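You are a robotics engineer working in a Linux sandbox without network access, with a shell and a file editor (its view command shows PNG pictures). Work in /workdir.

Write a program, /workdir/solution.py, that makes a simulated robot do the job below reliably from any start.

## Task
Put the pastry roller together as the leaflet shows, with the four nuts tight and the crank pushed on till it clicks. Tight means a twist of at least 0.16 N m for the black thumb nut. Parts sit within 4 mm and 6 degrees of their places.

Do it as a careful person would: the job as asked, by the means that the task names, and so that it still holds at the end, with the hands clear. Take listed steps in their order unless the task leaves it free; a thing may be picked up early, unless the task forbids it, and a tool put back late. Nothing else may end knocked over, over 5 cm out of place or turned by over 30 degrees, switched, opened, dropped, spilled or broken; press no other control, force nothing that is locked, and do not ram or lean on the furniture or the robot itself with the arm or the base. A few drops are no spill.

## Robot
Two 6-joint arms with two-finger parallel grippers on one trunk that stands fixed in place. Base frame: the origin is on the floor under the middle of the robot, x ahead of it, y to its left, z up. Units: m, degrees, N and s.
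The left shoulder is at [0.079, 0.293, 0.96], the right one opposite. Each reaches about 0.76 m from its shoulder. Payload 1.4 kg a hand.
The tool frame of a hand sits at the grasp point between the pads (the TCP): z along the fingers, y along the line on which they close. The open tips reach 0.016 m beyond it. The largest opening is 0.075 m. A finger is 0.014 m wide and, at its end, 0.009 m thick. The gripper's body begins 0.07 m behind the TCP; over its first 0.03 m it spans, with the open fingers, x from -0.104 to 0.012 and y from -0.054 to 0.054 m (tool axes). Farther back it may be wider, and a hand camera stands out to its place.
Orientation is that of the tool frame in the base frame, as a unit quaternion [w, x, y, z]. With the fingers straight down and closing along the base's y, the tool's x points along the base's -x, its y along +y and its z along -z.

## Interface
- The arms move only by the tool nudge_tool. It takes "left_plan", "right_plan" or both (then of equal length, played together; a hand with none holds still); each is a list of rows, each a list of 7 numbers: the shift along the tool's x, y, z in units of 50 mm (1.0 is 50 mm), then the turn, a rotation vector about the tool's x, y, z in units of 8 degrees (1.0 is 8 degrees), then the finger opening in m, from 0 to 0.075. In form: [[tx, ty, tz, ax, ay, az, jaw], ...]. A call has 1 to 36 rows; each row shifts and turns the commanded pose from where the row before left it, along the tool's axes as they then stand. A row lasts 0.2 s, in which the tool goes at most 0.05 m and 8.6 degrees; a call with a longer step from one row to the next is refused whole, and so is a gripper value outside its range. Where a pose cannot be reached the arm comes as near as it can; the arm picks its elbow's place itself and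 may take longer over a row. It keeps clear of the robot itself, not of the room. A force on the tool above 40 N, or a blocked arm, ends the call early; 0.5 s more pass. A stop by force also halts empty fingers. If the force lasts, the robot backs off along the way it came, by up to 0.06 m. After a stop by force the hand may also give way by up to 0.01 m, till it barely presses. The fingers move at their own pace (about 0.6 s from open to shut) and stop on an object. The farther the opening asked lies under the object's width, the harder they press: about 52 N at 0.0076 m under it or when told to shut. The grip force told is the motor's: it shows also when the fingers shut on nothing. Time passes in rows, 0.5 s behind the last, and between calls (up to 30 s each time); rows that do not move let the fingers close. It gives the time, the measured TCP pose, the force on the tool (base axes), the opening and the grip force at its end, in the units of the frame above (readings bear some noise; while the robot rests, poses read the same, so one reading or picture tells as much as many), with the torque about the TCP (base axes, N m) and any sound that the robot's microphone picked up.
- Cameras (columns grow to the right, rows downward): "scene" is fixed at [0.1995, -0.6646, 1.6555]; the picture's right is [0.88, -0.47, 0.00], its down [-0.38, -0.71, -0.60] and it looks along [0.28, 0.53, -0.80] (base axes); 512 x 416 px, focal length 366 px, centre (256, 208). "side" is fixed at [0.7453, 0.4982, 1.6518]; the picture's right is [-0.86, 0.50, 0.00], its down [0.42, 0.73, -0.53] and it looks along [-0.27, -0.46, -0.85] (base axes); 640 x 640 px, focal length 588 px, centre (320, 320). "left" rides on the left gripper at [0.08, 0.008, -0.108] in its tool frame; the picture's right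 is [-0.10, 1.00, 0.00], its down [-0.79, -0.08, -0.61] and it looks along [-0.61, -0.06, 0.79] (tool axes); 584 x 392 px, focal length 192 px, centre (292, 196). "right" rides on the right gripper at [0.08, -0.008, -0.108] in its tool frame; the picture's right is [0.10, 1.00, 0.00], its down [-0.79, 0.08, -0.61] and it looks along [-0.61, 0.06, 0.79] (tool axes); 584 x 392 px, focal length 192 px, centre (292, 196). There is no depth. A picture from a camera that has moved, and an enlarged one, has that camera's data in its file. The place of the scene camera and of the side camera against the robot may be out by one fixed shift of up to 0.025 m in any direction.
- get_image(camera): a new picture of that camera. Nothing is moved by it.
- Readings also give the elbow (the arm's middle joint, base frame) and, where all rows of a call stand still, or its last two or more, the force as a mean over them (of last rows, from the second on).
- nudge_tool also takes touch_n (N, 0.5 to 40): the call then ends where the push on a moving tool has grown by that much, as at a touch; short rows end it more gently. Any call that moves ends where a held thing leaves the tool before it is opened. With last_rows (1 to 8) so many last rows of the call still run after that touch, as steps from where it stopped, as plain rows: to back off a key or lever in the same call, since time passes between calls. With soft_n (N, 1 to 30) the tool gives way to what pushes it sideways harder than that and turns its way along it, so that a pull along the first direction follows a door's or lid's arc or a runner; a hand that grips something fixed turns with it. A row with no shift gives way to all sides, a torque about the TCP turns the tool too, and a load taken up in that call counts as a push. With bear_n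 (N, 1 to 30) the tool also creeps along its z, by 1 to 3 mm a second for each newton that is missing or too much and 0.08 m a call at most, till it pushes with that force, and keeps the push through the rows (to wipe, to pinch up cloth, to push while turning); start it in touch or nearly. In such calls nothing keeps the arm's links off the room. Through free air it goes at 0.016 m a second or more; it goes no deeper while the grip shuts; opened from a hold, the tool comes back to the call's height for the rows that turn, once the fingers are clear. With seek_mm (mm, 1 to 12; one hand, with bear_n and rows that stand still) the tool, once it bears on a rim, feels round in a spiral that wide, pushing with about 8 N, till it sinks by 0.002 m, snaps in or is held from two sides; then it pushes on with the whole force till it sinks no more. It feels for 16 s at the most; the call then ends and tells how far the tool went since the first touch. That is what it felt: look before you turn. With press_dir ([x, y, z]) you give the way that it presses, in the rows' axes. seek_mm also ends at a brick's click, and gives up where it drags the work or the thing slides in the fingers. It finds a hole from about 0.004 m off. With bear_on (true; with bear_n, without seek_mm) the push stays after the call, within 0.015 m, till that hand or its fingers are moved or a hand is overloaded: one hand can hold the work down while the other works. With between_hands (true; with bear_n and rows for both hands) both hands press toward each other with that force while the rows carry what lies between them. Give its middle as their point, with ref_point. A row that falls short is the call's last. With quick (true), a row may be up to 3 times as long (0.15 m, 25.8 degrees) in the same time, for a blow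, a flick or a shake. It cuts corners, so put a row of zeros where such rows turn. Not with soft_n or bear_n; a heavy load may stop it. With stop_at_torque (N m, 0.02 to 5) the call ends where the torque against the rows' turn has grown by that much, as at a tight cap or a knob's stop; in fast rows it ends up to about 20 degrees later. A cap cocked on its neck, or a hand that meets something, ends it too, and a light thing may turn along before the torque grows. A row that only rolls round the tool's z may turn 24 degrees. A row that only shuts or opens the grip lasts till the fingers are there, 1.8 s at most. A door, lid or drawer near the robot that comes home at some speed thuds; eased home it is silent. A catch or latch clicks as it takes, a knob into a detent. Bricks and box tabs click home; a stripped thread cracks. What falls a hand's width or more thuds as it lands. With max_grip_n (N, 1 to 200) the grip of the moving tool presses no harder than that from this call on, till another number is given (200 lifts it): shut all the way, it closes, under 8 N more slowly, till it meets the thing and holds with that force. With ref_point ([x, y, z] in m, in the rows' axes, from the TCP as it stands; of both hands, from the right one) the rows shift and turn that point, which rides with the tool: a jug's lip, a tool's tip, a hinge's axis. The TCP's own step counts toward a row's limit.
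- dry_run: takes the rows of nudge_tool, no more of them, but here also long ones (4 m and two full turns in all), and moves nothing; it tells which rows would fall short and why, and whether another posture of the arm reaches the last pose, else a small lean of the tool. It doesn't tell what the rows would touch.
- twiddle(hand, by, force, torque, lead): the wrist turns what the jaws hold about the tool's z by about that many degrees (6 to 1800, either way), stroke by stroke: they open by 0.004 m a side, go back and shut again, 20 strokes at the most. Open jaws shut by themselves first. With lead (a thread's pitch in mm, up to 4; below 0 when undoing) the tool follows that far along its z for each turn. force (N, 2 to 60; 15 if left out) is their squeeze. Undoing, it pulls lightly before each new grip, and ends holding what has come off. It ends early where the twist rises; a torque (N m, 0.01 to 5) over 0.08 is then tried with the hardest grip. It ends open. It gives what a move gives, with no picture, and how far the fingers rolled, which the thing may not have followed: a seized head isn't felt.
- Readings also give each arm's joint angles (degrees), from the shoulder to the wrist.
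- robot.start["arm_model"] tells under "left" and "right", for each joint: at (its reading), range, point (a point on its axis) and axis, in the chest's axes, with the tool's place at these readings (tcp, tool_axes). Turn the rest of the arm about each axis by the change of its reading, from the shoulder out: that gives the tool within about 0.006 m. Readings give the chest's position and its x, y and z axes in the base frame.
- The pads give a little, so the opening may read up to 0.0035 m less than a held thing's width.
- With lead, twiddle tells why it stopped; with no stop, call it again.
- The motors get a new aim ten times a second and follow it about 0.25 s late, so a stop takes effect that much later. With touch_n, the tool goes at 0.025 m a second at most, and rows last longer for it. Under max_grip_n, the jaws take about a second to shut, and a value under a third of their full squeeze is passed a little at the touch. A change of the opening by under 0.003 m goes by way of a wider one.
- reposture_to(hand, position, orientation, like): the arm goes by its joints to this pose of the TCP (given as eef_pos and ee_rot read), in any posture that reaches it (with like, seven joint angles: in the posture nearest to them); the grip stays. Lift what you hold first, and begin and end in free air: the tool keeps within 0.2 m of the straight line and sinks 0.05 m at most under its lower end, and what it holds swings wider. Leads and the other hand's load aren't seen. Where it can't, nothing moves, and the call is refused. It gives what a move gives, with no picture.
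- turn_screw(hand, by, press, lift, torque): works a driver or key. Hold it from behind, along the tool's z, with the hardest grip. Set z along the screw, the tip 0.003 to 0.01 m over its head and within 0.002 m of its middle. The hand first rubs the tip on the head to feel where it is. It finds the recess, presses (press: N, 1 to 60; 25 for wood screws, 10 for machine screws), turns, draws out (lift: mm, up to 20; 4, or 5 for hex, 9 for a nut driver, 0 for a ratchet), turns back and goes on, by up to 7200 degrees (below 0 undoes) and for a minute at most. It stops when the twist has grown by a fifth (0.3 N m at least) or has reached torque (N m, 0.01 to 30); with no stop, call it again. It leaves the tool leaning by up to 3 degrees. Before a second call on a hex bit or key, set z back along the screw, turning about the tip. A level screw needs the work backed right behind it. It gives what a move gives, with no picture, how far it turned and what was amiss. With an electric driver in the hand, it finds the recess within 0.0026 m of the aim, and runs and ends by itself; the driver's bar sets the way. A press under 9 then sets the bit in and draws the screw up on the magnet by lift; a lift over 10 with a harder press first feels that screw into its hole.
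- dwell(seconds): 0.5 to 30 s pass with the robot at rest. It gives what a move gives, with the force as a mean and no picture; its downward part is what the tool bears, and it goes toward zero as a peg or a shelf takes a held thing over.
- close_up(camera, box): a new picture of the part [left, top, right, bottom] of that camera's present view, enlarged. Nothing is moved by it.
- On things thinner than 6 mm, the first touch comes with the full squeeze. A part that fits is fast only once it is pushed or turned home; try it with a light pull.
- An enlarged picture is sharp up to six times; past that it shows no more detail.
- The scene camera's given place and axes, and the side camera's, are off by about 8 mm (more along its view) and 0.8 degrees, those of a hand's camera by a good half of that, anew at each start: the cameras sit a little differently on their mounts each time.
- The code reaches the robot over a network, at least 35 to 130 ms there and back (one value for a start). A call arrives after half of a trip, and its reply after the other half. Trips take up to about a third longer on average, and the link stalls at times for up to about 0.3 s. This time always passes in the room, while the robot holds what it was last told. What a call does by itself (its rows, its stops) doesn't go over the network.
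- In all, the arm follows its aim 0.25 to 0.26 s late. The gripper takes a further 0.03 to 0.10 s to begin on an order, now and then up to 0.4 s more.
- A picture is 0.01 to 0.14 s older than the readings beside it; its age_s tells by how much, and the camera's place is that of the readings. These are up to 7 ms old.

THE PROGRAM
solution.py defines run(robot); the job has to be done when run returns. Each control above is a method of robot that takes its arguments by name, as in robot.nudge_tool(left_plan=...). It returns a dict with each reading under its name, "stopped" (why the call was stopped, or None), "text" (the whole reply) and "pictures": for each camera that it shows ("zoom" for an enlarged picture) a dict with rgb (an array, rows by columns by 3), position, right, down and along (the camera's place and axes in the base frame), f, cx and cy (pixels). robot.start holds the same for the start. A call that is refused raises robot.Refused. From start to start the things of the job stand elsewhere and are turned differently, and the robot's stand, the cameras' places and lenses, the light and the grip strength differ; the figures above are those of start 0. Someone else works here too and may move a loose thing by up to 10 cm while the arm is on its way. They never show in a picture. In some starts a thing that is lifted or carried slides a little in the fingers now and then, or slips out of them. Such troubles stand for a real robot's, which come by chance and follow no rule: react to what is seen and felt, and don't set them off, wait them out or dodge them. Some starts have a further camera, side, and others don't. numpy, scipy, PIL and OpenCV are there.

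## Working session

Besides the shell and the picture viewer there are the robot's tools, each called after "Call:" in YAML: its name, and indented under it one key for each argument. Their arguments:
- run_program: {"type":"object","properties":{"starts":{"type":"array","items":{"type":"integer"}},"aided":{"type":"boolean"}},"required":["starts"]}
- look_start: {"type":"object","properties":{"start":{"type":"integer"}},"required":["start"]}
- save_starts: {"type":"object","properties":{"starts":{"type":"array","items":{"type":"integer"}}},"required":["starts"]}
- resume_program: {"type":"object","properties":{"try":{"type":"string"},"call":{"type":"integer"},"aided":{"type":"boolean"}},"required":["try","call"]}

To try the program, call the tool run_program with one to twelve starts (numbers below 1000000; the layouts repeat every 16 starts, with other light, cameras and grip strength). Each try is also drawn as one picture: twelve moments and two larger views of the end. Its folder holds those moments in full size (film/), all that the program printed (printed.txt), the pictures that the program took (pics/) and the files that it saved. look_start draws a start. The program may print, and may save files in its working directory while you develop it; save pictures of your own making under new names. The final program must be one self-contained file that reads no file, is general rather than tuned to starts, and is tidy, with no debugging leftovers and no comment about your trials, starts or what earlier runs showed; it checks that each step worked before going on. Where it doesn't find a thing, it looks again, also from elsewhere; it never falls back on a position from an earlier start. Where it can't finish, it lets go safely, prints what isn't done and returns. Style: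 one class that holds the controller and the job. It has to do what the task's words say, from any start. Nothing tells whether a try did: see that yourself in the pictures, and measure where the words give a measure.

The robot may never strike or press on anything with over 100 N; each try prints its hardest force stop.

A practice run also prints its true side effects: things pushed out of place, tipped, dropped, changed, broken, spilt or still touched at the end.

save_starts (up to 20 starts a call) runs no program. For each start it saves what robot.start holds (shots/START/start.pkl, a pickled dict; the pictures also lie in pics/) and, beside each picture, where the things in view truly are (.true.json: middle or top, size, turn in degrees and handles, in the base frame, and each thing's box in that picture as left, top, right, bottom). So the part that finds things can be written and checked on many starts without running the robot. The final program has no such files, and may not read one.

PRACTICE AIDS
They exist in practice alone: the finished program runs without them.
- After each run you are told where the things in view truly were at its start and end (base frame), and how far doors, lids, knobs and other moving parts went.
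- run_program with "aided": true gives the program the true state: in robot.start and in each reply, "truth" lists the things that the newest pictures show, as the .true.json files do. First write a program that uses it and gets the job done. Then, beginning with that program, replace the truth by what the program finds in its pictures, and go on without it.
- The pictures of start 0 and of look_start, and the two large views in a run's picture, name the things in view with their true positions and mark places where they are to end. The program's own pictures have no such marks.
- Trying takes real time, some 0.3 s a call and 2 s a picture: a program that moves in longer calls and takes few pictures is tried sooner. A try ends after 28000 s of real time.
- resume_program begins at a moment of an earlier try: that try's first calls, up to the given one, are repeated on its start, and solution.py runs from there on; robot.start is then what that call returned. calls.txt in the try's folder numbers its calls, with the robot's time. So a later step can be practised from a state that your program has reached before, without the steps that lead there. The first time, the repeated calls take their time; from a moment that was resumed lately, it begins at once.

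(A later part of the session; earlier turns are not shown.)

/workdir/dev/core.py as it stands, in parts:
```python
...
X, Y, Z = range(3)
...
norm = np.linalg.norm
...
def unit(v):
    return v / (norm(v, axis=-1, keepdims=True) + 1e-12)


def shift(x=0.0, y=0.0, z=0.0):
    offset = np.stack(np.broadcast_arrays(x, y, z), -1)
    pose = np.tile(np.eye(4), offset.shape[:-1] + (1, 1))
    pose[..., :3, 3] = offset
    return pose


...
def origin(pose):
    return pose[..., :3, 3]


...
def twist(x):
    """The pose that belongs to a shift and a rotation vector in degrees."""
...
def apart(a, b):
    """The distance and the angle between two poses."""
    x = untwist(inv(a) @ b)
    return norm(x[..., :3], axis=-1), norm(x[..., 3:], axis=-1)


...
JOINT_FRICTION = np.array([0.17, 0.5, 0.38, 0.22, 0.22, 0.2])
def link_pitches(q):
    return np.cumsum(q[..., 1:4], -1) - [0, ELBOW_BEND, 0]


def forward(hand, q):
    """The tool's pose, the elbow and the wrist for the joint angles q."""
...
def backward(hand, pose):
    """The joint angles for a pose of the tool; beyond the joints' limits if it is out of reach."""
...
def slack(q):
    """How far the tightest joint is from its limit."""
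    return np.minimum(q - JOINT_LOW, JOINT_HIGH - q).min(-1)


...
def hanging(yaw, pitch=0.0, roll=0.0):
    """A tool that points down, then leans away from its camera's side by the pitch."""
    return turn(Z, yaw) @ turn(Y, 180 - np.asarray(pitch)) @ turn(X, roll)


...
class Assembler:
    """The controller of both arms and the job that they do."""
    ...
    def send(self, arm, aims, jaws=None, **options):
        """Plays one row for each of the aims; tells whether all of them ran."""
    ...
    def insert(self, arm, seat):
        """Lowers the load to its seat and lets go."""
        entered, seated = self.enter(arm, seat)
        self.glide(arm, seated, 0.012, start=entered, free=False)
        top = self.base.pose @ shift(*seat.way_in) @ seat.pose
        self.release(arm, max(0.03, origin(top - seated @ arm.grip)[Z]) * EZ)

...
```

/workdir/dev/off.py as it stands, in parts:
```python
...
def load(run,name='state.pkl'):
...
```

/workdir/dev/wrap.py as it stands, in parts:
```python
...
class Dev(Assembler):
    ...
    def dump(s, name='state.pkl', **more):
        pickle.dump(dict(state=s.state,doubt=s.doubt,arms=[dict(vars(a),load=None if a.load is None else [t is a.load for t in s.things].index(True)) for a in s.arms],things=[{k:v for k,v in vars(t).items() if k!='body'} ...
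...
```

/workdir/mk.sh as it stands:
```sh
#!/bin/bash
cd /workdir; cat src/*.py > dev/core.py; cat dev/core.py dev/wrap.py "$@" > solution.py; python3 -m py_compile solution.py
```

```bash
cd /workdir && for s in 32 36 40 47; do echo $s $(grep -c "glide True" runs/038_start$s/log.txt) $(grep -c settle runs/038_start$s/log.txt) $(wc -l < runs/038_start$s/shots.txt) $(tail -1 runs/038_start$s/log.txt); done; dev/L 038_start36 300 362 "inspect|base "; echo; dev/L 038_start36 600 750 "inspect|base (left|right)|stroke|shut|settle"
```

```text
32 65 92 244 [932 1871] END cpu 155 mem 480
36 69 90 276 [1014 1868] END cpu 206 mem 558
40 27 80 195 [739 1586] END cpu 172 mem 785
47 94 110 301 [1225 2217] END cpu 265 mem 537
[301 435] release cap [-251.9 -40. 3.2 32.7 0.3]
[304 437] sight cap pic 304 merit 0.71 score 0.80 share 1.00 moved [-1.9 0.5 -0.1 0.2 0.2 0.2] 
[308 448] sight cap pic 308 merit 0.08 score 0.12 share 1.00 moved [3.5 7. 0.6 -0.1 -0. -0.3] FAILED
[308 448] SETBACK the cap is not where it was
[315 463] search cap 3 [439. 140.4 736.7 123.2 3. ] 0.65
[315 463] REFIND cap [384.5 136.9 741.1 -59.8 0.3] -> [439.4 138.7 737.8 122.6 3.2] 
[315 463] STEP 8 cap
[319 474] sight cap pic 319 merit 0.75 score 0.81 share 1.00 moved [1.6 -0.3 2.8 -0. -3.7 -0.1] 
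[319 474] sight nut pic 319 merit 0.71 score 0.71 share 1.00 moved [2.7 -2.5 2.2 -0.3 0.3 0. ] 
[319 474] PICK cap right cost 9.3 skew 0 gap 42 tool [434.7 137.6 763.8 -147.8 149.4] grip [0. 4.5 23.3]
[320 476] glide True off [2.5 -3.1 -4.9 0.2 0.4 -0.1] F [2.1, 2.3, -0.4]
[321 477] glide True off [1.6 2.3 7. -0.3 -0.8 0.1] F [1.2, -0.3, 0.7]
[323 479] SETBACK the fingers did not close on the cap
[330 493] search cap 3 [438.3 141.3 734.6 122.3 1.2] 0.68
[330 493] REFIND cap [438.6 140.3 740.5 122.5 0.8] -> [438. 138.8 739.1 122.2 2.7] 
[330 493] STEP 8 cap
[334 505] sight cap pic 334 merit 0.80 score 0.82 share 1.00 moved [3.1 -0.5 1.7 0.2 -3. 0.6] 
[334 505] sight nut pic 334 merit 0.70 score 0.70 share 1.00 moved [-2.2 1.1 0.4 -0.3 0. 0. ] 
[334 505] PICK cap right cost 9.1 skew 0 gap 42 tool [432.8 139. 763.9 -147.4 149.3] grip [0. 4.5 23.3]
[337 509] settle 1 [1.5 -1.2 0.4 -0.2 0.1 0.2] -> [-0.5 0.6 -1.1 0.2 -0.2 0. ]
[338 510] shut 20.8
[339 511] glide True off [-1.2 -3. -8.1 0.2 1. 0.1] F [-0.1, 0.5, -1.0]
[346 518] settle 3 [-8.2 2. -6.3 -0.6 0.3 0.2] -> [-0.3 0.9 -0.6 -0. -0.3 -0.1]
[349 520] ENTER True aim [70. -0. 132.2 -180. 0. ] at [69.9 0.1 134. 180. 0.3] F [0.1 0.01 0.3 ]
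[350 520] release cap [69.3 0. 135. -179.9 0.6]
[353 522] SEATED cap [-0. 1.7 -2. 0.1 0.1 -0.6] merits [0.8 0.57 0.38 0.34]
[353 522] DUMP 9
[353 522] STEP 9 cap
[357 535] sight cap pic 357 merit 0.65 score 0.69 share 1.00 moved [2.8 -0.1 -2.7 -0.7 -1.5 0.3] 
[357 535] PICK cap left cost 24.7 skew 30 gap 57 tool [673.9 105.1 760. 128.5 134.6] grip [-0. -34.4 25.4]
[359 538] glide True off [-3. 1.9 -5.2 0.3 0.6 -0.3] F [-5.6, 1.4, 1.8]
[361 540] glide True off [-1.2 -0. -7.9 0.5 0.4 -0.3] F [-0.1, -0.8, -1.0]
[361 540] SETBACK the fingers did not close on the cap

[604 1127] glide True off [-0.3 -0.9 7.7 -0. -0.4 0.1] F [1.9, -2.4, 1.8]
[613 1145] glide True off [0.4 -0.1 5.8 0.1 -0.4 -0.2] F [1.6, -0.2, 2.2]
[615 1154] glide True off [-2. -0.7 -5.7 0.7 -0.2 -0.7] F [-0.1, -0.1, 0.3]
[616 1154] release nut [-68.4 26.3 145.6 -53.8 0.4]
[618 1157] glide True off [4.2 -0.4 -37.8 0.2 0.2 -0.3] F [-3.5, 1.5, -0.2]
[623 1174] SETBACK the nut is not on the base
[629 1186] search nut 3 [585.7 32.6 766.3 0.1 176.9] 0.44
[655 1222] search nut 15 [726.6 258.9 754.7 -95.9 89.6] 0.51
[655 1222] REFIND nut [442.7 -49.9 881.5 -146.2 0.5] -> [733.3 256. 746.8 -98.7 87.6] 
[655 1222] STEP 12 nut
[659 1240] sight nut pic 659 merit 0.58 score 0.62 share 1.00 moved [0.5 1. 2.1 -0.5 -0. -0. ] 
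[659 1240] sight feed table pic 659 merit 0.42 score 0.65 share 0.37 moved [-5. 2. 0.2 -0.8 0.7 -0.8] 
[659 1240] PICK nut left cost 10.3 skew 0 gap 48 tool [582.4 43.6 759.7 120.2 142.2] grip [-2.7 4.7 21.1]
[664 1246] glide True off [-4. -0.5 -7.1 0.2 0.4 0.2] F [-0.1, 0.1, -0.4]
[671 1254] glide True off [0.2 1. -5.3 -0.3 0.1 0.5] F [2.2, -1.4, 1.7]
[679 1258] glide True off [0.9 -3. 4.8 1.2 -0.1 -0.6] F [1.7, -4.1, 0.6]
[684 1261] glide True off [-0. -0.2 7. 0.1 0. -0.3] F [1.6, -1.5, 4.7]
[686 1270] glide True off [1.5 -1.1 -8. 0.2 -0.6 0.5] F [-0.2, -0.6, -1.6]
[687 1271] release nut [-70.5 30.6 144.7 32.4 0.6]
[689 1274] glide True off [4.4 -2.6 -35.4 0.2 0.1 -0.6] F [2.0, -1.8, 0.4]
[693 1290] SETBACK the nut is not on the base
[699 1303] search nut 3
[699 1303] REFIND nut [447.4 -46.5 876.9 -59.7 0.5] -> [445.6 -47.2 879.4 -92.3 1. ] 
[699 1303] STEP 12 nut
[702 1312] sight nut pic 702 merit 0.73 score 0.74 share 1.00 moved [1.4 -3.1 3.4 -1.5 -2.3 0. ] 
[702 1312] PICK nut right cost 11.3 skew 0 gap 48 tool [441.6 -50. 905.5 -122.4 166.7] grip [2. -1.2 22.7]
[707 1318] glide True off [-0.1 0.2 -42.9 -1.3 3.7 -0.1] F [-3.3, -2.2, -15.9]
[712 1324] glide True off [1.1 1.3 9.9 0.9 -0. -0.3] F [0.1, 0.1, 0.7]
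[716 1327] glide True off [0.7 1.8 9.1 0.5 0.1 -0.2] F [3.0, 2.8, 4.2]
[718 1336] glide True off [0.1 -0.6 -8.3 0.7 -0.3 -0.5] F [-4.7, -1.7, -4.4]
[719 1337] release nut [-68.9 29.1 145. -125.6 0.2]
[725 1350] SEATED nut [0.4 -0.1 7.8 0.6 -0.1 -0. ] merits [0.41 0.62]
[727 1352] glide True off [8.6 4. 15.2 2.2 1.6 -0.6] F [-1.8, -0.8, 2.6]
[728 1353] glide True off [7.5 4.8 14.4 2.6 1.9 -0.6] F [2.5, 2.6, 9.4]
[729 1354] glide True off [7.5 3.1 13.6 2.2 1.9 -0.5] F [2.2, 2.8, 14.4]
[732 1358] NOTE right hand out of reach, approached as far as the arm can row 1 (row 1: joint 4, 6 at its end (1 is at the shoulder); short by 0.006 m and 0.0 degrees)
[732 1358] glide False off [-0.1 -0.1 -39.9 -0.1 -0. 0. ] F [-1.4, 1.3, 9.1]
[733 1358] SEATED nut [0.4 -0.5 6.7 0.9 -0.6 -0. ] merits [0.41 0.66]
[733 1358] SETBACK the nut is not tight
[734 1359] NOTE right hand out of reach, approached as far as the arm can row 1 (row 1: joint 4 at its end (1 is at the shoulder); short by 0.008 m and 0.0 degrees)
[734 1359] glide False off [-0.1 -0.1 -30.4 -0.1 -0. 0. ] F [-1.8, 0.7, 7.6]
[735 1360] NOTE right hand out of reach, approached as far as the arm can row 1 (row 1: joint 4 at its end (1 is at the shoulder); short by 0.009 m and 0.0 degrees)
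[735 1360] glide False off [-0.4 0.7 -29.2 0.1 0. -0.1] F [-0.2, 1.2, 7.6]
[736 1360] NOTE right hand out of reach, approached as far as the arm can row 1 (row 1: joint 4 at its end (1 is at the shoulder); short by 0.009 m and 1.0 degrees)
[736 1360] glide False off [0.3 -0.8 -30.2 0.1 0.1 0.1] F [2.4, 2.6, 9.9]
[737 1361] NOTE right hand out of reach, approached as far as the arm can row 1 (row 1: joint 4 at its end (1 is at the shoulder); short by 0.007 m and 0.0 degrees)
[737 1361] glide False off [0. 0. -30. 0. 0. -0.] F [0.6, 1.7, 7.1]
[738 1362] NOTE right hand out of reach, approached as far as the arm can row 1 (row 1: joint 4 at its end (1 is at the shoulder); short by 0.008 m and 0.0 degrees)
[738 1362] glide False off [0. 0. -30. 0. 0. -0.] F [0.3, 1.4, 6.9]
[738 1362] STEP 12 nut
[740 1364] NOTE right hand out of reach, approached as far as the arm can row 1 (row 1: joint 4 at its end (1 is at the shoulder); short by 0.006 m and 1.0 degrees)
[740 1364] drive failed right [34.5 44.6 56.3 83.6 -10.7 -115.9] [34.44 47.26 47.77 93.05 -10.49 -115.78]
[740 1364] SETBACK the arm did not get to where it had to go
[741 1365] NOTE right hand out of reach, approached as far as the arm can row 1 (row 1: joint 4 at its end (1 is at the shoulder); short by 0.008 m and 0.0 degrees)
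[741 1365] glide False off [-0.8 0.1 -30.2 -0.1 0.1 -0.1] F [4.2, 3.7, 8.7]
[742 1366] NOTE right hand out of reach, approached as far as the arm can row 1 (row 1: joint 4 at its end (1 is at the shoulder); short by 0.008 m and 0.0 degrees)
[742 1366] glide False off [0. 0. -30. -0. -0. 0.] F [2.0, 3.3, 6.8]
[743 1367] NOTE right hand out of reach, approached as far as the arm can row 1 (row 1: joint 4 at its end (1 is at the shoulder); short by 0.008 m and 0.0 degrees)
[743 1367] glide False off [0. 0. -30. -0. -0. 0.] F [2.0, 2.2, 7.9]
[744 1368] NOTE right hand out of reach, approached as far as the arm can row 1 (row 1: joint 4 at its end (1 is at the shoulder); short by 0.008 m and 0.0 degrees)
[744 1368] glide False off [-0.5 -1. -29.9 0.1 -0.1 0.1] F [4.4, 3.5, 7.0]
[745 1368] NOTE right hand out of reach, approached as far as the arm can row 1 (row 1: joint 4 at its end (1 is at the shoulder); short by 0.007 m and 0.0 degrees)
[745 1368] glide False off [-0.3 -0.2 -30. -0.1 -0. 0. ] F [4.0, 2.5, 5.5]
[745 1368] STEP 12 nut
[747 1371] NOTE right hand out of reach, approached as far as the arm can row 1 (row 1: joint 4 at its end (1 is at the shoulder); short by 0.008 m and 1.0 degrees)
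[747 1371] drive failed right [34.6 44.1 57.3 83.5 -10.7 -115.9] [34.44 47.26 47.77 93.05 -10.49 -115.78]
[747 1371] SETBACK the arm did not get to where it had to go
[748 1371] NOTE right hand out of reach, approached as far as the arm can row 1 (row 1: joint 4 at its end (1 is at the shoulder); short by 0.006 m and 0.0 degrees)
[748 1371] glide False off [-0.3 -0.2 -29.2 0. 0. -0. ] F [3.9, 2.5, 5.1]
[749 1372] NOTE right hand out of reach, approached as far as the arm can row 1 (row 1: joint 4 at its end (1 is at the shoulder); short by 0.006 m and 1.0 degrees)
[749 1372] glide False off [-14.6 -10.3 -37. -3.3 -1.9 1.4] F [-0.2, 0.3, 0.4]
[750 1373] NOTE right hand out of reach, approached as far as the arm can row 1 (row 1: joint 4 at its end (1 is at the shoulder); short by 0.009 m and 0.0 degrees)
[750 1373] glide False off [0. 0. -30. 0. 0. 0.] F [0.0, -0.1, 0.5]
```

```bash
cd /workdir && ls dev; python3 - <<'EOF'
import pickle,numpy as np
np.set_printoptions(linewidth=200,suppress=True,precision=1)
d=pickle.load(open('runs/038_start32/back547.pkl','rb'))
for a in d['arms']: print(a['name'],a['q'],a['aim'])
for s in d['shots'][-4:]: print(s['n'],s['arm'],s['q'],s['tool'][:3,3]*1e3)
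EOF
ls runs/038_start32/film | head -20
```

```text
L
c1.py
c2.py
c3.py
core.py
d1.py
d2.py
d3.py
d4.py
d5.py
d6.py
d7.py
dr.py
e1.py
e2.py
e3.py
ed.py
f1.py
f2.py
fr.py
fr2.py
g1.py
g2.py
g3.py
g4.py
g5.py
g6.py
g7.py
g8.py
g9.py
h1.py
h2.py
h3.py
kin0.py
lay.py
lib0.py
mks.py
n1.py
off.py
ov1.py
p0.py
p1.py
p2.py
p3.py
p4.py
p5.py
q1.py
r1.py
r2.py
r3.py
r4.py
r5.py
r6.py
r7.py
r8.py
sh.py
showlog.py
t1.py
t2.py
t3.py
t4.py
t5.py
t6.py
views.pkl
vis0.py
wrap.py
left [-55.   63.2  25.7  84.4  -8.  -39. ] [-55.2  62.7  25.3  84.2  -7.8 -39.2]
right [-50.1 -10.  112.8  73.7  -0.1  -0.2] [-50.3 -10.4 113.   73.8   0.1  -0.1]
540 left [-54.8  64.5  21.7  85.8  -8.6 -38.7] [ 344.  -103.4  903.9]
541 left [-54.8  64.5  21.7  85.8  -8.6 -38.7] [ 344.  -103.4  903.9]
546 left [-55.   63.2  25.7  84.4  -8.  -39. ] [ 338.4 -101.3  896.6]
547 left [-55.   63.2  25.7  84.4  -8.  -39. ] [ 338.4 -101.3  896.6]
00_0s.png
01_44s.png
02_127s.png
03_192s.png
04_312s.png
05_433s.png
06_662s.png
07_919s.png
08_1145s.png
09_1342s.png
10_1661s.png
11_1871s.png
```

```bash
cd /workdir && head -40 dev/fr.py; head -30 dev/fr2.py; cat dev/e2.py | head -50; python3 - <<'EOF'
import pickle
d=pickle.load(open('shots/0/start.pkl','rb'))
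for j in d['arm_model']['right']['joints'] if 'joints' in d['arm_model']['right'] else [d['arm_model']['right']]: print(j)
EOF
```

```text
import pickle,sys,numpy as np
np.set_printoptions(linewidth=200,suppress=True,precision=2)
for f in sys.argv[1:]:
    S=pickle.load(open(f,'rb'))['small']
    for name in ('left','right'):
        R=[x for x in S if x[0]==name]
        if len(R)<3: continue
        w0,w1,d,a=[np.array([x[i] for x in R]) for i in (2,3,4,5)]
        e=(a-d)*w1; rev=w0*w1<0; same=(w0*w1>0)&(d*w1>0)
        print(f[5:16],name,len(R))
        print('  rev ',' '.join('%5.2f±%.2f(%d)'%(e[rev[:,j],j].mean(),e[rev[:,j],j].std(),rev[:,j].sum()) for j in range(6)))
        print('  same',' '.join('%5.2f±%.2f(%d)'%(e[same[:,j],j].mean(),e[same[:,j],j].std(),same[:,j].sum()) for j in range(6)))
        if '-v' in sys.argv[0:1] or len(sys.argv)==2:
            for i in range(min(len(R),12)): print(d[i],a[i],rev[i]*1)
from off import *
import json
run='014_start28'; d=pickle.load(open(f'runs/{run}/state.pkl','rb'))
fs=sorted([f for f in glob.glob(f'runs/{run}/pics/*.png') if '/000_' not in f],key=lambda f:int(f.split('/')[-1].split('_')[0]))[-len(d['shots']):]
R={'left':[],'right':[]}
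for sh,f in zip(d['shots'],fs):
    j=json.load(open(f[:-4]+'.json')); C=shift(*j['position']); C[:3,:3]=np.c_[j['right'],j['down'],j['along']]
    R[sh['arm']].append(untwist(inv(forward(sh['arm'],sh['q'])[0])@C))
print(j)
for k,v in R.items(): v=np.array(v); print(k,len(v),v.std(0)*[1e3,1e3,1e3,1,1,1])
def run(robot):
    d=Dev(robot); rng=np.random.default_rng(1)
    def safe(h,T):
        up=fk(h,[0,0,95,75,0,0]); q0=ik(h,d.cmd[h],-5); q=ik(h,T)
        if min(fk(h,q0+(q-q0)*k)[2,3] for k in np.linspace(0,1,20))<min(T[2,3],d.cmd[h][2,3])-.015: d.joint(h,up)
        d.joint(h,T)
    for h in('left','right'):
        for g in(.075,.05,.025,0.):
            d.play(h,[d.cmd[h]]*4,jaw=g); d.pic(h,tag='fing'); d.pic(h,[192,140,392,274],tag='fingz')
        d.play(h,[d.cmd[h]]*4,jaw=.075)
    for h,name,X,half,views in (('right','crank',[.45,-.535,.755],.06,[(90,35,.2),(180,60,.2),(0,85,.2),(-90,50,.2),(130,45,.2)]),
        ('right','roll',[.32,-.465,.767],.12,[(180,80,.27),(180,50,.27),(-90,45,.27),(90,55,.27)]),
        ('right','rollend',[.286,-.565,.767],.03,[(-90,35,.2),(-120,60,.2),(180,80,.2)]),
        ('right','feed',[.554,-.425,.79],.08,[(180,50,.27),(120,50,.27),(-130,50,.27),(180,80,.27)]),
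        ('right','pan',[.44,-.405,.757],.07,[(180,55,.24),(120,60,.24),(180,85,.24)]),
        ('left','mid',[.414,.167,.764],.05,[(180,50,.2),(100,45,.2),(0,88,.2)]),
        ('left','low',[.349,.167,.754],.05,[(170,50,.2),(100,55,.2)]),
        ('left','cap',[.493,.12,.754],.05,[(170,40,.22),(100,75,.2)]),
        ('left','nut',[.266,.201,.753],.03,[(100,40,.18),(0,88,.2)]),
        ('left','riser',[.397,.264,.764],.05,[(140,50,.2),(0,88,.2)])):
        for az,el,dist in views:
            T=look_pose(h,X,az,el,dist,rng,.83 if name!='feed' else .87)
            if T is None: print('no',name,az,el); continue
            safe(h,T); p=d.pic(h,tag=name+'_f'); d.pic(h,zoom_box(p,X,half),tag=name)
    d.joint('left',fk('left',[60,0,95,80,0,0]))
    sc=robot.start['pictures']['scene']
    for g in (.075,0.):
      for yaw,roll,pitch in((55,0,0),(-35,0,0),(-125,0,0)):
        T=down([.36,-.42,.93],yaw,pitch,roll)
        if ik('right',T) is None: print('no',yaw); continue
        safe('right',T); d.play('right',[d.cmd['right']]*4,jaw=g); d.pic('scene',zoom_box(sc,T[:3,3]+[0,0,.07],.13),tag='grip')
    d.save()
{'at': [-30.48, 5.53, 0.0, 102.86, 71.75, 90.73, -30.35], 'range': [[-148.0, 173.0], [-88.0, 118.0], [0.0, 0.0], [2.0, 175.0], [-88.0, 88.0], [2.0, 178.0], [-118.0, 118.0]], 'point': [[0.06, -0.3, -0.0409], [0.0772, -0.3101, 0.0], [0.0772, -0.3101, 0.0], [0.0992, -0.323, 0.2628], [0.3158, -0.4505, 0.2424], [0.3497, -0.4705, 0.1684], [0.3154, -0.4508, 0.1331]], 'axis': [[0.0, 0.0, 1.0], [0.5072, 0.8618, 0.0], [0.0, 0.0, 0.0], [0.5072, 0.8618, 0.0], [0.5072, 0.8618, 0.0], [-0.8618, 0.5072, 0.0022], [-0.0084, -0.0098, -0.9999]], 'slides': [False, False, False, False, False, False, False], 'tcp': [0.2703, -0.452, 0.0025], 'tool_axes': [[-1.0, 0.0023, 0.0084], [0.0022, 1.0, -0.0099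], [-0.0084, -0.0098, -0.9999]]}
```

```bash
cd /workdir && cat > dev/j1.py <<'EOF'
def run(robot):
    a=Assembler(robot); rng=np.random.default_rng(5); R=[]; arm=a.arms[1]; a.level=None
    def go(aims,tag):
        ok=a.send(arm,np.array(aims)); r=a.reply
        R.append(dict(tag=tag,aims=np.array(aims),q=arm.q,ok=ok,t=r['t'],F=r['right_contact_force'],pos=r['right_eef_pos'])); return ok
    def line(goal,pace,tail=()):
        d,an=apart(forward('right',arm.aim)[0],forward('right',goal)[0]); n=max(1,int(np.ceil(max(d/pace,an/min(6,400*pace)))))
        s=np.cumsum(np.r_[np.ones(n),tail]); return arm.aim+np.outer(s/s[-1],goal-arm.aim)
    go([arm.aim]*2,'still')
    for k in range(14):
        while True:
            T=shift(rng.uniform(.28,.58),rng.uniform(-.55,-.2),rng.uniform(.92,.96))@hanging(rng.uniform(-80,80),rng.uniform(-30,30),rng.uniform(-10,10))
            q=backward('right',T)
            if slack(q)>8 and q[2]>40: break
        P=line(q,.03,(.6,.3) if k%2 else ())
        if forward('right',P)[0][:,2,3].min()<.9: continue
        if not go(P,'long%d'%(k%2)): break
        go([arm.aim]*3,'still')
        for m in range(12):
            style=m%4; v=unit(rng.normal(size=3))*rng.choice([.003,.008,.02])
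            g=backward('right',shift(*v)@T)
            if slack(g)<3: continue
            go(line(g,*[(.015,()),(.015,(0,)),(.015,(.5,.25)),(.005,(.5,))][style]),'short%d'%style)
            if m%3==0: go([arm.aim]*3,'still')
    pickle.dump(R,open('j.pkl','wb')); print(a.reply['text'][:900])
EOF
./mk.sh dev/j1.py
```

```text
(no output)
```

Call:
run_program:
  starts: [32,40]

```text
start 32: the program ran to its end; ended at 361 s after 253 calls; force stops 0; side effects: none; picture: runs/039_start32/film.png
truly, at the start (base frame, m): pastry roller base middle [0.421, -0.153, 0.812], turned 173.0 degrees; riser block middle [0.386, 0.248, 0.764], turned -156.0 degrees; riser block middle [0.637, -0.156, 0.76], turned -153.0 degrees; lower bearing middle [0.551, 0.212, 0.754], turned 45.0 degrees; lower bearing middle [0.66, 0.385, 0.75], turned 43.0 degrees; middle bearing middle [0.537, 0.397, 0.76], turned -85.0 degrees; middle bearing middle [0.707, -0.054, 0.76], turned -21.0 degrees; bearing cap middle [0.483, 0.141, 0.754], turned -173.0 degrees; bearing cap middle [0.504, 0.277, 0.754], turned 86.0 degrees; long drive roller middle [0.396, -0.491, 0.767], turned -171.0 degrees; short top roller middle [0.469, -0.47, 0.767], turned -171.0 degrees; feed table middle [0.628, -0.262, 0.787], turned 175.0 degrees; flour pan middle [0.538, -0.405, 0.757], turned -81.0 degrees; black thumb nut middle [0.385, 0.366, 0.749], turned 37.0 degrees; black thumb nut middle [0.572, -0.043, 0.749], turned -73.0 degrees; black thumb nut middle [0.454, 0.056, 0.753], turned 50.0 degrees
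truly, at the end (base frame, m): pastry roller base middle [0.421, -0.153, 0.812], turned 173.0 degrees; riser block middle [0.386, 0.248, 0.764], turned -156.0 degrees; riser block middle [0.637, -0.156, 0.76], turned -153.0 degrees; lower bearing middle [0.551, 0.212, 0.754], turned 45.0 degrees; lower bearing middle [0.66, 0.385, 0.75], turned 43.0 degrees; middle bearing middle [0.537, 0.397, 0.76], turned -85.0 degrees; middle bearing middle [0.707, -0.054, 0.76], turned -21.0 degrees; bearing cap middle [0.483, 0.141, 0.754], turned -173.0 degrees; bearing cap middle [0.504, 0.277, 0.754], turned 86.0 degrees; long drive roller middle [0.396, -0.491, 0.767], turned -171.0 degrees; short top roller middle [0.469, -0.47, 0.767], turned -171.0 degrees; feed table middle [0.628, -0.262, 0.787], turned 175.0 degrees; flour pan middle [0.538, -0.405, 0.757], turned -81.0 degrees; black thumb nut middle [0.385, 0.366, 0.749], turned 37.0 degrees; black thumb nut middle [0.572, -0.043, 0.749], turned -73.0 degrees; black thumb nut middle [0.454, 0.056, 0.753], turned 50.0 degrees
t: 360.9
left_eef_pos: [0.2952, 0.1585, 0.9912]
left_ee_rot: [0.003, 0.0, 1.0, 0.001]
left_contact_force: [0.5, 0.0, -0.4]
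left_torque: [0.01, 0.0, 0.01]
left_finger_gap: 0.075
left_grasp_force: 0.0
left_joint angles: [27.0, 8.7, 0.0, 92.7, 78.4, 90.3, 27.0]
left_elbow: [0.1135, 0.2744, 1.2231]
right_eef_pos: [0.3528, -0.3722, 0.9291]
right_ee_rot: [-0.118, 0.595, 0.773, 0.186]
right_contact_force: [1.5, -1.3, -0.3]
right_torque: [-0.03, 0.0, 0.03]
right_finger_gap: 0.0747
right_grasp_force: 0.1
right_joint angles: [-31.5, 22.7, 0.0, 97.1, 72.1, 67.3, 41.3]
right_elbow: [0.1657, -0.3622, 1.2038]
right joints allow a turn about the tool's z of: [70.0, -170.0]
chest position: [-0.0, 0.0, 0.96]
chest axes: [[1.0, 0.0, 0.0], [0.0, 1.0, 0.0], [0.0, 0.0, 1.0]]

start 40: the program ran to its end; ended at 344 s after 253 calls; force stops 0; side effects: none; picture: runs/039_start40/film.png
truly, at the start (base frame, m): pastry roller base middle [0.367, -0.261, 0.812], turned 88.0 degrees; riser block middle [0.302, 0.17, 0.764], turned -110.0 degrees; riser block middle [0.357, -0.014, 0.764], turned 66.0 degrees; lower bearing middle [0.39, 0.035, 0.754], turned -90.0 degrees; lower bearing middle [0.448, -0.115, 0.75], turned -77.0 degrees; middle bearing middle [0.594, 0.099, 0.76], turned 160.0 degrees; middle bearing middle [0.612, -0.005, 0.76], turned 166.0 degrees; bearing cap middle [0.501, 0.121, 0.754], turned 31.0 degrees; bearing cap middle [0.41, 0.27, 0.75], turned 81.0 degrees; long drive roller middle [0.286, -0.567, 0.767], turned 180.0 degrees; short top roller middle [0.361, -0.558, 0.767], turned 180.0 degrees; feed table middle [0.491, -0.518, 0.791], turned 21.0 degrees; flour pan middle [0.6, -0.323, 0.753], turned 96.0 degrees; black thumb nut middle [0.271, 0.272, 0.749], turned 170.0 degrees; black thumb nut middle [0.361, 0.103, 0.753], turned 180.0 degrees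; black thumb nut middle [0.257, 0.061, 0.753], turned -10.0 degrees
truly, at the end (base frame, m): pastry roller base middle [0.367, -0.261, 0.812], turned 88.0 degrees; riser block middle [0.302, 0.17, 0.764], turned -110.0 degrees; riser block middle [0.357, -0.014, 0.764], turned 66.0 degrees; lower bearing middle [0.39, 0.035, 0.754], turned -90.0 degrees; lower bearing middle [0.448, -0.115, 0.75], turned -77.0 degrees; middle bearing middle [0.594, 0.099, 0.76], turned 160.0 degrees; middle bearing middle [0.612, -0.005, 0.76], turned 166.0 degrees; bearing cap middle [0.501, 0.121, 0.754], turned 31.0 degrees; bearing cap middle [0.41, 0.27, 0.75], turned 81.0 degrees; long drive roller middle [0.286, -0.567, 0.767], turned 180.0 degrees; short top roller middle [0.361, -0.558, 0.767], turned 180.0 degrees; feed table middle [0.491, -0.518, 0.791], turned 21.0 degrees; flour pan middle [0.6, -0.323, 0.753], turned 96.0 degrees; black thumb nut middle [0.271, 0.272, 0.749], turned 170.0 degrees; black thumb nut middle [0.361, 0.103, 0.753], turned 180.0 degrees; black thumb nut middle [0.257, 0.061, 0.753], turned -10.0 degrees
t: 343.7
left_eef_pos: [0.3041, 0.3931, 0.9623]
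left_ee_rot: [-0.002, -0.002, 1.0, 0.006]
left_contact_force: [0.1, 0.9, 0.4]
left_torque: [0.0, 0.01, 0.02]
left_finger_gap: 0.0748
left_grasp_force: 0.0
left_joint angles: [-17.6, 6.8, 0.0, 101.5, 71.7, 90.7, -17.4]
left_elbow: [0.1103, 0.3107, 1.2227]
right_eef_pos: [0.3516, -0.3745, 0.9271]
right_ee_rot: [-0.119, 0.594, 0.773, 0.187]
right_contact_force: [1.9, -1.4, 0.7]
right_torque: [-0.02, -0.01, 0.05]
right_finger_gap: 0.0751
right_grasp_force: 0.1
right_joint angles: [-31.8, 23.1, 0.0, 97.1, 72.0, 67.3, 40.8]
right_elbow: [0.1652, -0.3638, 1.202]
right joints allow a turn about the tool's z of: [70.0, -170.0]
chest position: [-0.0001, 0.0, 0.9601]
chest axes: [[1.0, 0.0, 0.0], [0.0, 1.0, 0.0], [0.0, 0.0, 1.0]]
```

```bash
cd /workdir; cat > dev/j2.py <<'EOF'
import pickle,sys,numpy as np
np.set_printoptions(linewidth=200,suppress=True,precision=2)
R=pickle.load(open(sys.argv[1],'rb'))
for i,r in enumerate(R[:int(sys.argv[2])]):
    if i==0: continue
    print('%-7s'%r['tag'],len(r['aims']),r['ok'],'aim-q',r['aims'][-1]-r['q'],'daim',r['aims'][-1]-R[i-1]['aims'][-1], np.round(r['q']) if 'long' in r['tag'] else '')
print()
for r in R:
    if 'long' in r['tag']: print(r['tag'],r['ok'],r['aims'][-1]-r['q'],np.round(r['q']))
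EOF
python3 dev/j2.py runs/039_start32/j.pkl 40
```

```text
long0   8 True aim-q [ 0.07  0.31 -0.02 -0.04 -0.28  0.55] daim [ -0.53  29.61 -35.12 -17.74  -7.28  35.55] [-31.  35.  67.  54.  -6.   4.]
still   3 True aim-q [ 0.07  0.31 -0.02 -0.04 -0.38  0.55] daim [0. 0. 0. 0. 0. 0.] 
short0  1 True aim-q [ 0.26  0.21  0.53 -0.15 -0.18  0.5 ] daim [ 0.49 -0.1   1.75 -1.7   0.2   0.46] 
still   3 True aim-q [ 0.26  0.11  0.53 -0.15 -0.18  0.5 ] daim [0. 0. 0. 0. 0. 0.] 
short1  3 True aim-q [-0.16 -1.1   0.39 -0.23 -0.49 -0.21] daim [-1.53 -2.11  5.35 -3.08 -0.61 -1.41] 
short2  3 True aim-q [ 0.19  0.87 -0.84  0.54 -0.15  0.38] daim [ 0.86  2.96 -3.82  0.76  0.34  0.79] 
short3  5 True aim-q [ 0.13  0.22 -0.47  0.63 -0.18  0.32] daim [-0.06 -0.65 -2.94  3.59 -0.03 -0.06] 
still   3 True aim-q [ 0.13  0.22 -0.47  0.63 -0.18  0.32] daim [0. 0. 0. 0. 0. 0.] 
short0  1 True aim-q [ 0.18  0.52 -0.76  0.51 -0.16  0.37] daim [ 0.05  0.3  -1.49  1.18  0.02  0.04] 
short1  3 True aim-q [-0.04 -0.51 -0.1   0.06 -0.34 -0.09] daim [-0.72 -4.43  9.66 -5.16 -0.28 -0.66] 
short2  4 True aim-q [ 0.34  0.85 -0.8   0.19 -0.05  0.51] daim [ 0.98  4.16 -4.2  -0.07  0.39  0.9 ] 
still   3 True aim-q [ 0.34  0.85 -0.8   0.19 -0.05  0.51] daim [0. 0. 0. 0. 0. 0.] 
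short3  5 True aim-q [ 0.24  0.43 -1.18  0.88 -0.01  0.4 ] daim [ 0.1  -0.52 -3.19  3.7   0.04  0.09] 
short0  1 True aim-q [ 0.02  0.93 -1.01  0.85 -0.14  0.1 ] daim [-0.32  1.1  -2.13  1.07 -0.13 -0.3 ] 
short1  3 True aim-q [ 0.23  1.14 -1.5   1.2   0.24  0.43] daim [ 1.22  1.41 -6.28  4.75  0.48  1.12] 
still   3 True aim-q [ 0.23  1.14 -1.4   1.1   0.24  0.43] daim [0. 0. 0. 0. 0. 0.] 
short2  3 True aim-q [ 0.33 -0.37  0.19 -0.06  0.4   0.45] daim [ 0.89 -1.51  3.48 -2.06  0.36  0.82] 
short3  5 True aim-q [-0.13 -0.73  0.19 -0.04 -0.16 -0.18] daim [-1.65 -1.06  4.7  -3.48 -0.66 -1.52] 
long1   19 True aim-q [ 0.25 -0.58  0.35  0.12 -0.52 -0.4 ] daim [ 23.98 -29.55  39.06   2.06 -21.06 -78.62] [ -7.   6. 107.  55. -27. -73.]
still   3 True aim-q [ 0.25 -0.58  0.35  0.12 -0.52 -0.4 ] daim [0. 0. 0. 0. 0. 0.] 
short0  1 True aim-q [ 0.1   0.37 -0.01 -0.35 -0.57 -0.37] daim [-0.25  1.45 -0.36 -0.96 -0.05 -0.27] 
still   3 True aim-q [ 0.1   0.37 -0.01 -0.35 -0.57 -0.37] daim [0. 0. 0. 0. 0. 0.] 
short1  2 True aim-q [-0.17  0.41  0.55 -0.29 -0.64 -0.45] daim [-1.87  0.85  1.17 -1.05 -0.37 -2.07] 
short2  4 True aim-q [ 0.21 -0.65 -0.49  0.54 -0.31  0.11] daim [ 1.67 -1.86 -1.14  2.14  0.33  1.86] 
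short3  2 True aim-q [ 0.21 -0.67 -0.49  0.56 -0.23  0.15] daim [ 0.4  -0.72 -0.    0.52  0.08  0.44] 
still   3 True aim-q [ 0.21 -0.67 -0.39  0.56 -0.23  0.15] daim [0. 0. 0. 0. 0. 0.] 
short0  1 True aim-q [-0.1  -0.29  0.1   0.01 -0.4  -0.24] daim [-0.81  0.38  1.7  -1.66 -0.16 -0.9 ] 
short1  2 True aim-q [ 0.25 -0.61 -0.38  0.38 -0.18  0.11] daim [ 1.05 -0.42 -0.49  0.37  0.21  1.16] 
short2  3 True aim-q [-0.19 -0.53  0.04  0.46 -0.45 -0.46] daim [-1.34 -0.01  0.42  0.28 -0.27 -1.48] 
still   3 True aim-q [-0.19 -0.53  0.04  0.46 -0.45 -0.46] daim [0. 0. 0. 0. 0. 0.] 
short3  3 True aim-q [ 0.27 -0.41 -0.58  0.36 -0.22  0.22] daim [ 1.16  0.12 -1.72  1.    0.23  1.28] 
short0  2 True aim-q [-0.14  0.68 -0.73  0.52 -0.57 -0.34] daim [-2.31  1.39 -4.26  4.06 -0.45 -2.56] 
short1  3 True aim-q [ 0.29 -0.74  0.56 -0.41 -0.05  0.27] daim [ 2.63 -1.72  5.3  -4.93  0.52  2.91] 
still   3 True aim-q [ 0.19 -0.64  0.46 -0.41 -0.05  0.17] daim [0. 0. 0. 0. 0. 0.] 
short2  3 True aim-q [-0.14 -0.44  0.49 -0.27 -0.18 -0.47] daim [-1.13  0.2   1.13 -0.76 -0.23 -1.25] 
short3  7 True aim-q [-0.02  0.35 -0.54  0.37 -0.14 -0.23] daim [ 0.22  4.19 -7.73  3.44  0.04  0.24] 
long0   26 True aim-q [-0.04  0.62 -0.54  0.54 -0.05  0.16] daim [-11.22  21.18 -18.9   17.18   0.19 134.19] [-19.  30.  83.  74. -27.  60.]
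still   3 True aim-q [ 0.06  0.62 -0.54  0.54 -0.05  0.26] daim [0. 0. 0. 0. 0. 0.] 
short0  2 True aim-q [ 0.3   0.91 -1.02  0.69 -0.29  0.22] daim [ 1.84  2.38 -5.78  2.44 -0.24  2.06] 

long0 True [ 0.07  0.31 -0.02 -0.04 -0.28  0.55] [-31.  35.  67.  54.  -6.   4.]
long1 True [ 0.25 -0.58  0.35  0.12 -0.52 -0.4 ] [ -7.   6. 107.  55. -27. -73.]
long0 True [-0.04  0.62 -0.54  0.54 -0.05  0.16] [-19.  30.  83.  74. -27.  60.]
long1 True [-0.06 -0.4   0.31 -0.36  0.24 -0.43] [-39.  -0. 110.  58.  -2.  14.]
long0 True [ 0.17  0.7  -0.59  0.26  0.41 -0.25] [ -8.  30.  79.  74.  25. -79.]
long1 True [-0.06 -0.91  0.48 -0.17 -0.51  0.65] [-40.   4. 107.  50.  -9.   0.]
long0 True [ 0.28 -0.1   0.41 -0.09  0.44  0.38] [  5.  10. 107.  40.  19.  46.]
long1 True [ 0.22 -0.15  0.12  0.59  0.56  0.72] [  5.  -9. 119.  58.  23.  79.]
long0 True [ 0.49  1.14 -1.42  0.47  0.31 -0.04] [ 14.  13. 103.  53.  25.  61.]
long1 True [-0.05 -0.72 -0.52  0.5  -0.46 -0.4 ] [-16.  16.  96.  58.  -9.   0.]
long0 True [ 0.26  0.42 -0.36  0.14  0.43 -0.47] [-12.  35.  66.  78.   9. -92.]
long1 True [-0.01 -0.72 -0.11  0.2  -0.24  0.26] [-40.  26.  85.  71.   9.  12.]
long0 True [-0.09 -1.01  0.24  0.13 -0.47 -0.43] [ -44.   14.  102.   68.  -13. -108.]
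long1 True [ 0.38  0.66 -1.15  0.83 -0.25  0.68] [-32.  25.  91.  75. -23.  41.]
```

```bash
cd /workdir && cat > dev/j3.py <<'EOF'
import pickle,sys,numpy as np
sys.path.insert(0,'dev')
from core import *
from scipy.optimize import least_squares
np.set_printoptions(linewidth=200,suppress=True,precision=2)
for f in sys.argv[1:]:
    R=pickle.load(open(f,'rb'))
    A=np.concatenate([r['aims'] for r in R]); ends=np.cumsum([len(r['aims']) for r in R])-1
    Q=np.array([r['q'] for r in R]); tags=np.array([r['tag'] for r in R])
    T=forward('right',A)[0]
    pit=np.radians(link_pitches(A)); S=np.sin(pit)
    lev=np.stack([np.ones(len(A)),S@[.264,.252,.15],S[:,1:]@[.252,.15],S[:,2]*.15,np.abs(np.sin(np.radians(A[:,4]))),0*A[:,0]],1)
    def model(p):
        true=backward('right',twist(p[:6]*[1e-3,1e-3,1e-3,1,1,1])@T@twist(p[24:30]*[1e-3,1e-3,1e-3,1,1,1]))
        F=p[6:12]+p[12:18]*np.abs(lev)*[0,1,1,1,1,0]; c=true+p[18:24]*lev*[0,1,1,1,0,0]
        q=Q[0].copy(); out=np.zeros_like(A)
        for k in range(len(A)):
            q=np.clip(q,c[k]-np.abs(F[k]),c[k]+np.abs(F[k])); out[k]=q
        return out[ends]
    p0=np.r_[np.zeros(6),JOINT_FRICTION,np.zeros(18)]
    w=np.r_[.1*np.ones(6),np.zeros(6),.1*np.ones(12),.1*np.ones(6)]
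    r=least_squares(lambda p:np.r_[(model(p)-Q).ravel(),w*p],p0,loss='soft_l1',f_scale=.15,max_nfev=25); p=r.x
    print(f); print('off',p[:6],p[24:],'\nF0',p[6:12],'F1',p[12:18],'sag',p[18:24])
    E=Q-model(p); X=origin(forward('right',Q)[0]-forward('right',model(p))[0])*1e3
    for t in sorted(set(tags)): print('%-7s'%t,np.sqrt((E[tags==t]**2).mean(0)),'mm rms',np.sqrt((X[tags==t]**2).mean(0)),'max',norm(X[tags==t],axis=1).max().round(1))
    st=np.flatnonzero(tags=='still')[1:]; print('drift',np.abs(Q[st]-Q[st-1]).mean(0),np.abs(Q[st]-Q[st-1]).max(0))
EOF
OMP_NUM_THREADS=1 python3 dev/j3.py runs/039_start32/j.pkl runs/039_start40/j.pkl
```

```text
runs/039_start32/j.pkl
off [-3.14 -0.92  0.03 -0.03  0.13 -0.01] [-0.1   0.01  1.32 -0.05  0.    0.1 ] 
F0 [ 0.18 -0.15  0.27  0.27  0.4   0.32] F1 [-0.    2.44  0.82  1.47  0.22  0.  ] sag [-0.    0.07 -0.34  1.96  0.    0.  ]
long0   [0.11 0.45 0.46 0.32 0.13 0.12] mm rms [1.04 1.3  1.66] max 3.7
long1   [0.09 0.13 0.18 0.18 0.13 0.23] mm rms [0.74 0.59 0.88] max 1.8
short0  [0.1  0.23 0.2  0.18 0.1  0.17] mm rms [0.61 0.64 1.13] max 3.5
short1  [0.11 0.18 0.27 0.2  0.09 0.14] mm rms [0.75 0.77 1.01] max 2.6
short2  [0.09 0.16 0.19 0.16 0.08 0.13] mm rms [0.68 0.6  0.93] max 2.3
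short3  [0.1  0.13 0.22 0.15 0.08 0.13] mm rms [0.71 0.52 1.  ] max 2.6
still   [0.1  0.23 0.25 0.19 0.09 0.15] mm rms [0.75 0.71 1.17] max 4.3
drift [0.01 0.01 0.02 0.01 0.   0.01] [0.1 0.1 0.2 0.1 0.1 0.1]
runs/039_start40/j.pkl
off [-4.81  1.44 -0.03  0.08  0.29 -0.1 ] [-0.17  0.23  0.39 -0.05 -0.07  0.01] 
F0 [0.22 0.08 0.37 0.35 0.25 0.26] F1 [ 0.    1.67  0.15 -0.71  0.4   0.  ] sag [-0.   -0.22 -0.29  3.62  0.    0.  ]
long0   [0.1  0.19 0.43 0.4  0.17 0.19] mm rms [1.08 0.61 1.21] max 2.3
long1   [0.13 0.2  0.32 0.26 0.12 0.19] mm rms [0.88 0.79 1.44] max 3.4
short0  [0.14 0.21 0.32 0.21 0.11 0.2 ] mm rms [0.94 0.74 1.4 ] max 3.5
short1  [0.16 0.26 0.44 0.25 0.13 0.18] mm rms [1.12 0.96 1.37] max 4.5
short2  [0.15 0.23 0.34 0.22 0.1  0.15] mm rms [0.93 0.89 1.06] max 4.2
short3  [0.13 0.16 0.28 0.16 0.1  0.16] mm rms [0.9  0.67 1.1 ] max 3.6
still   [0.12 0.23 0.39 0.26 0.12 0.16] mm rms [1.01 0.79 1.34] max 4.4
drift [0.01 0.01 0.02 0.01 0.01 0.02] [0.2 0.1 0.2 0.2 0.2 0.5]
```

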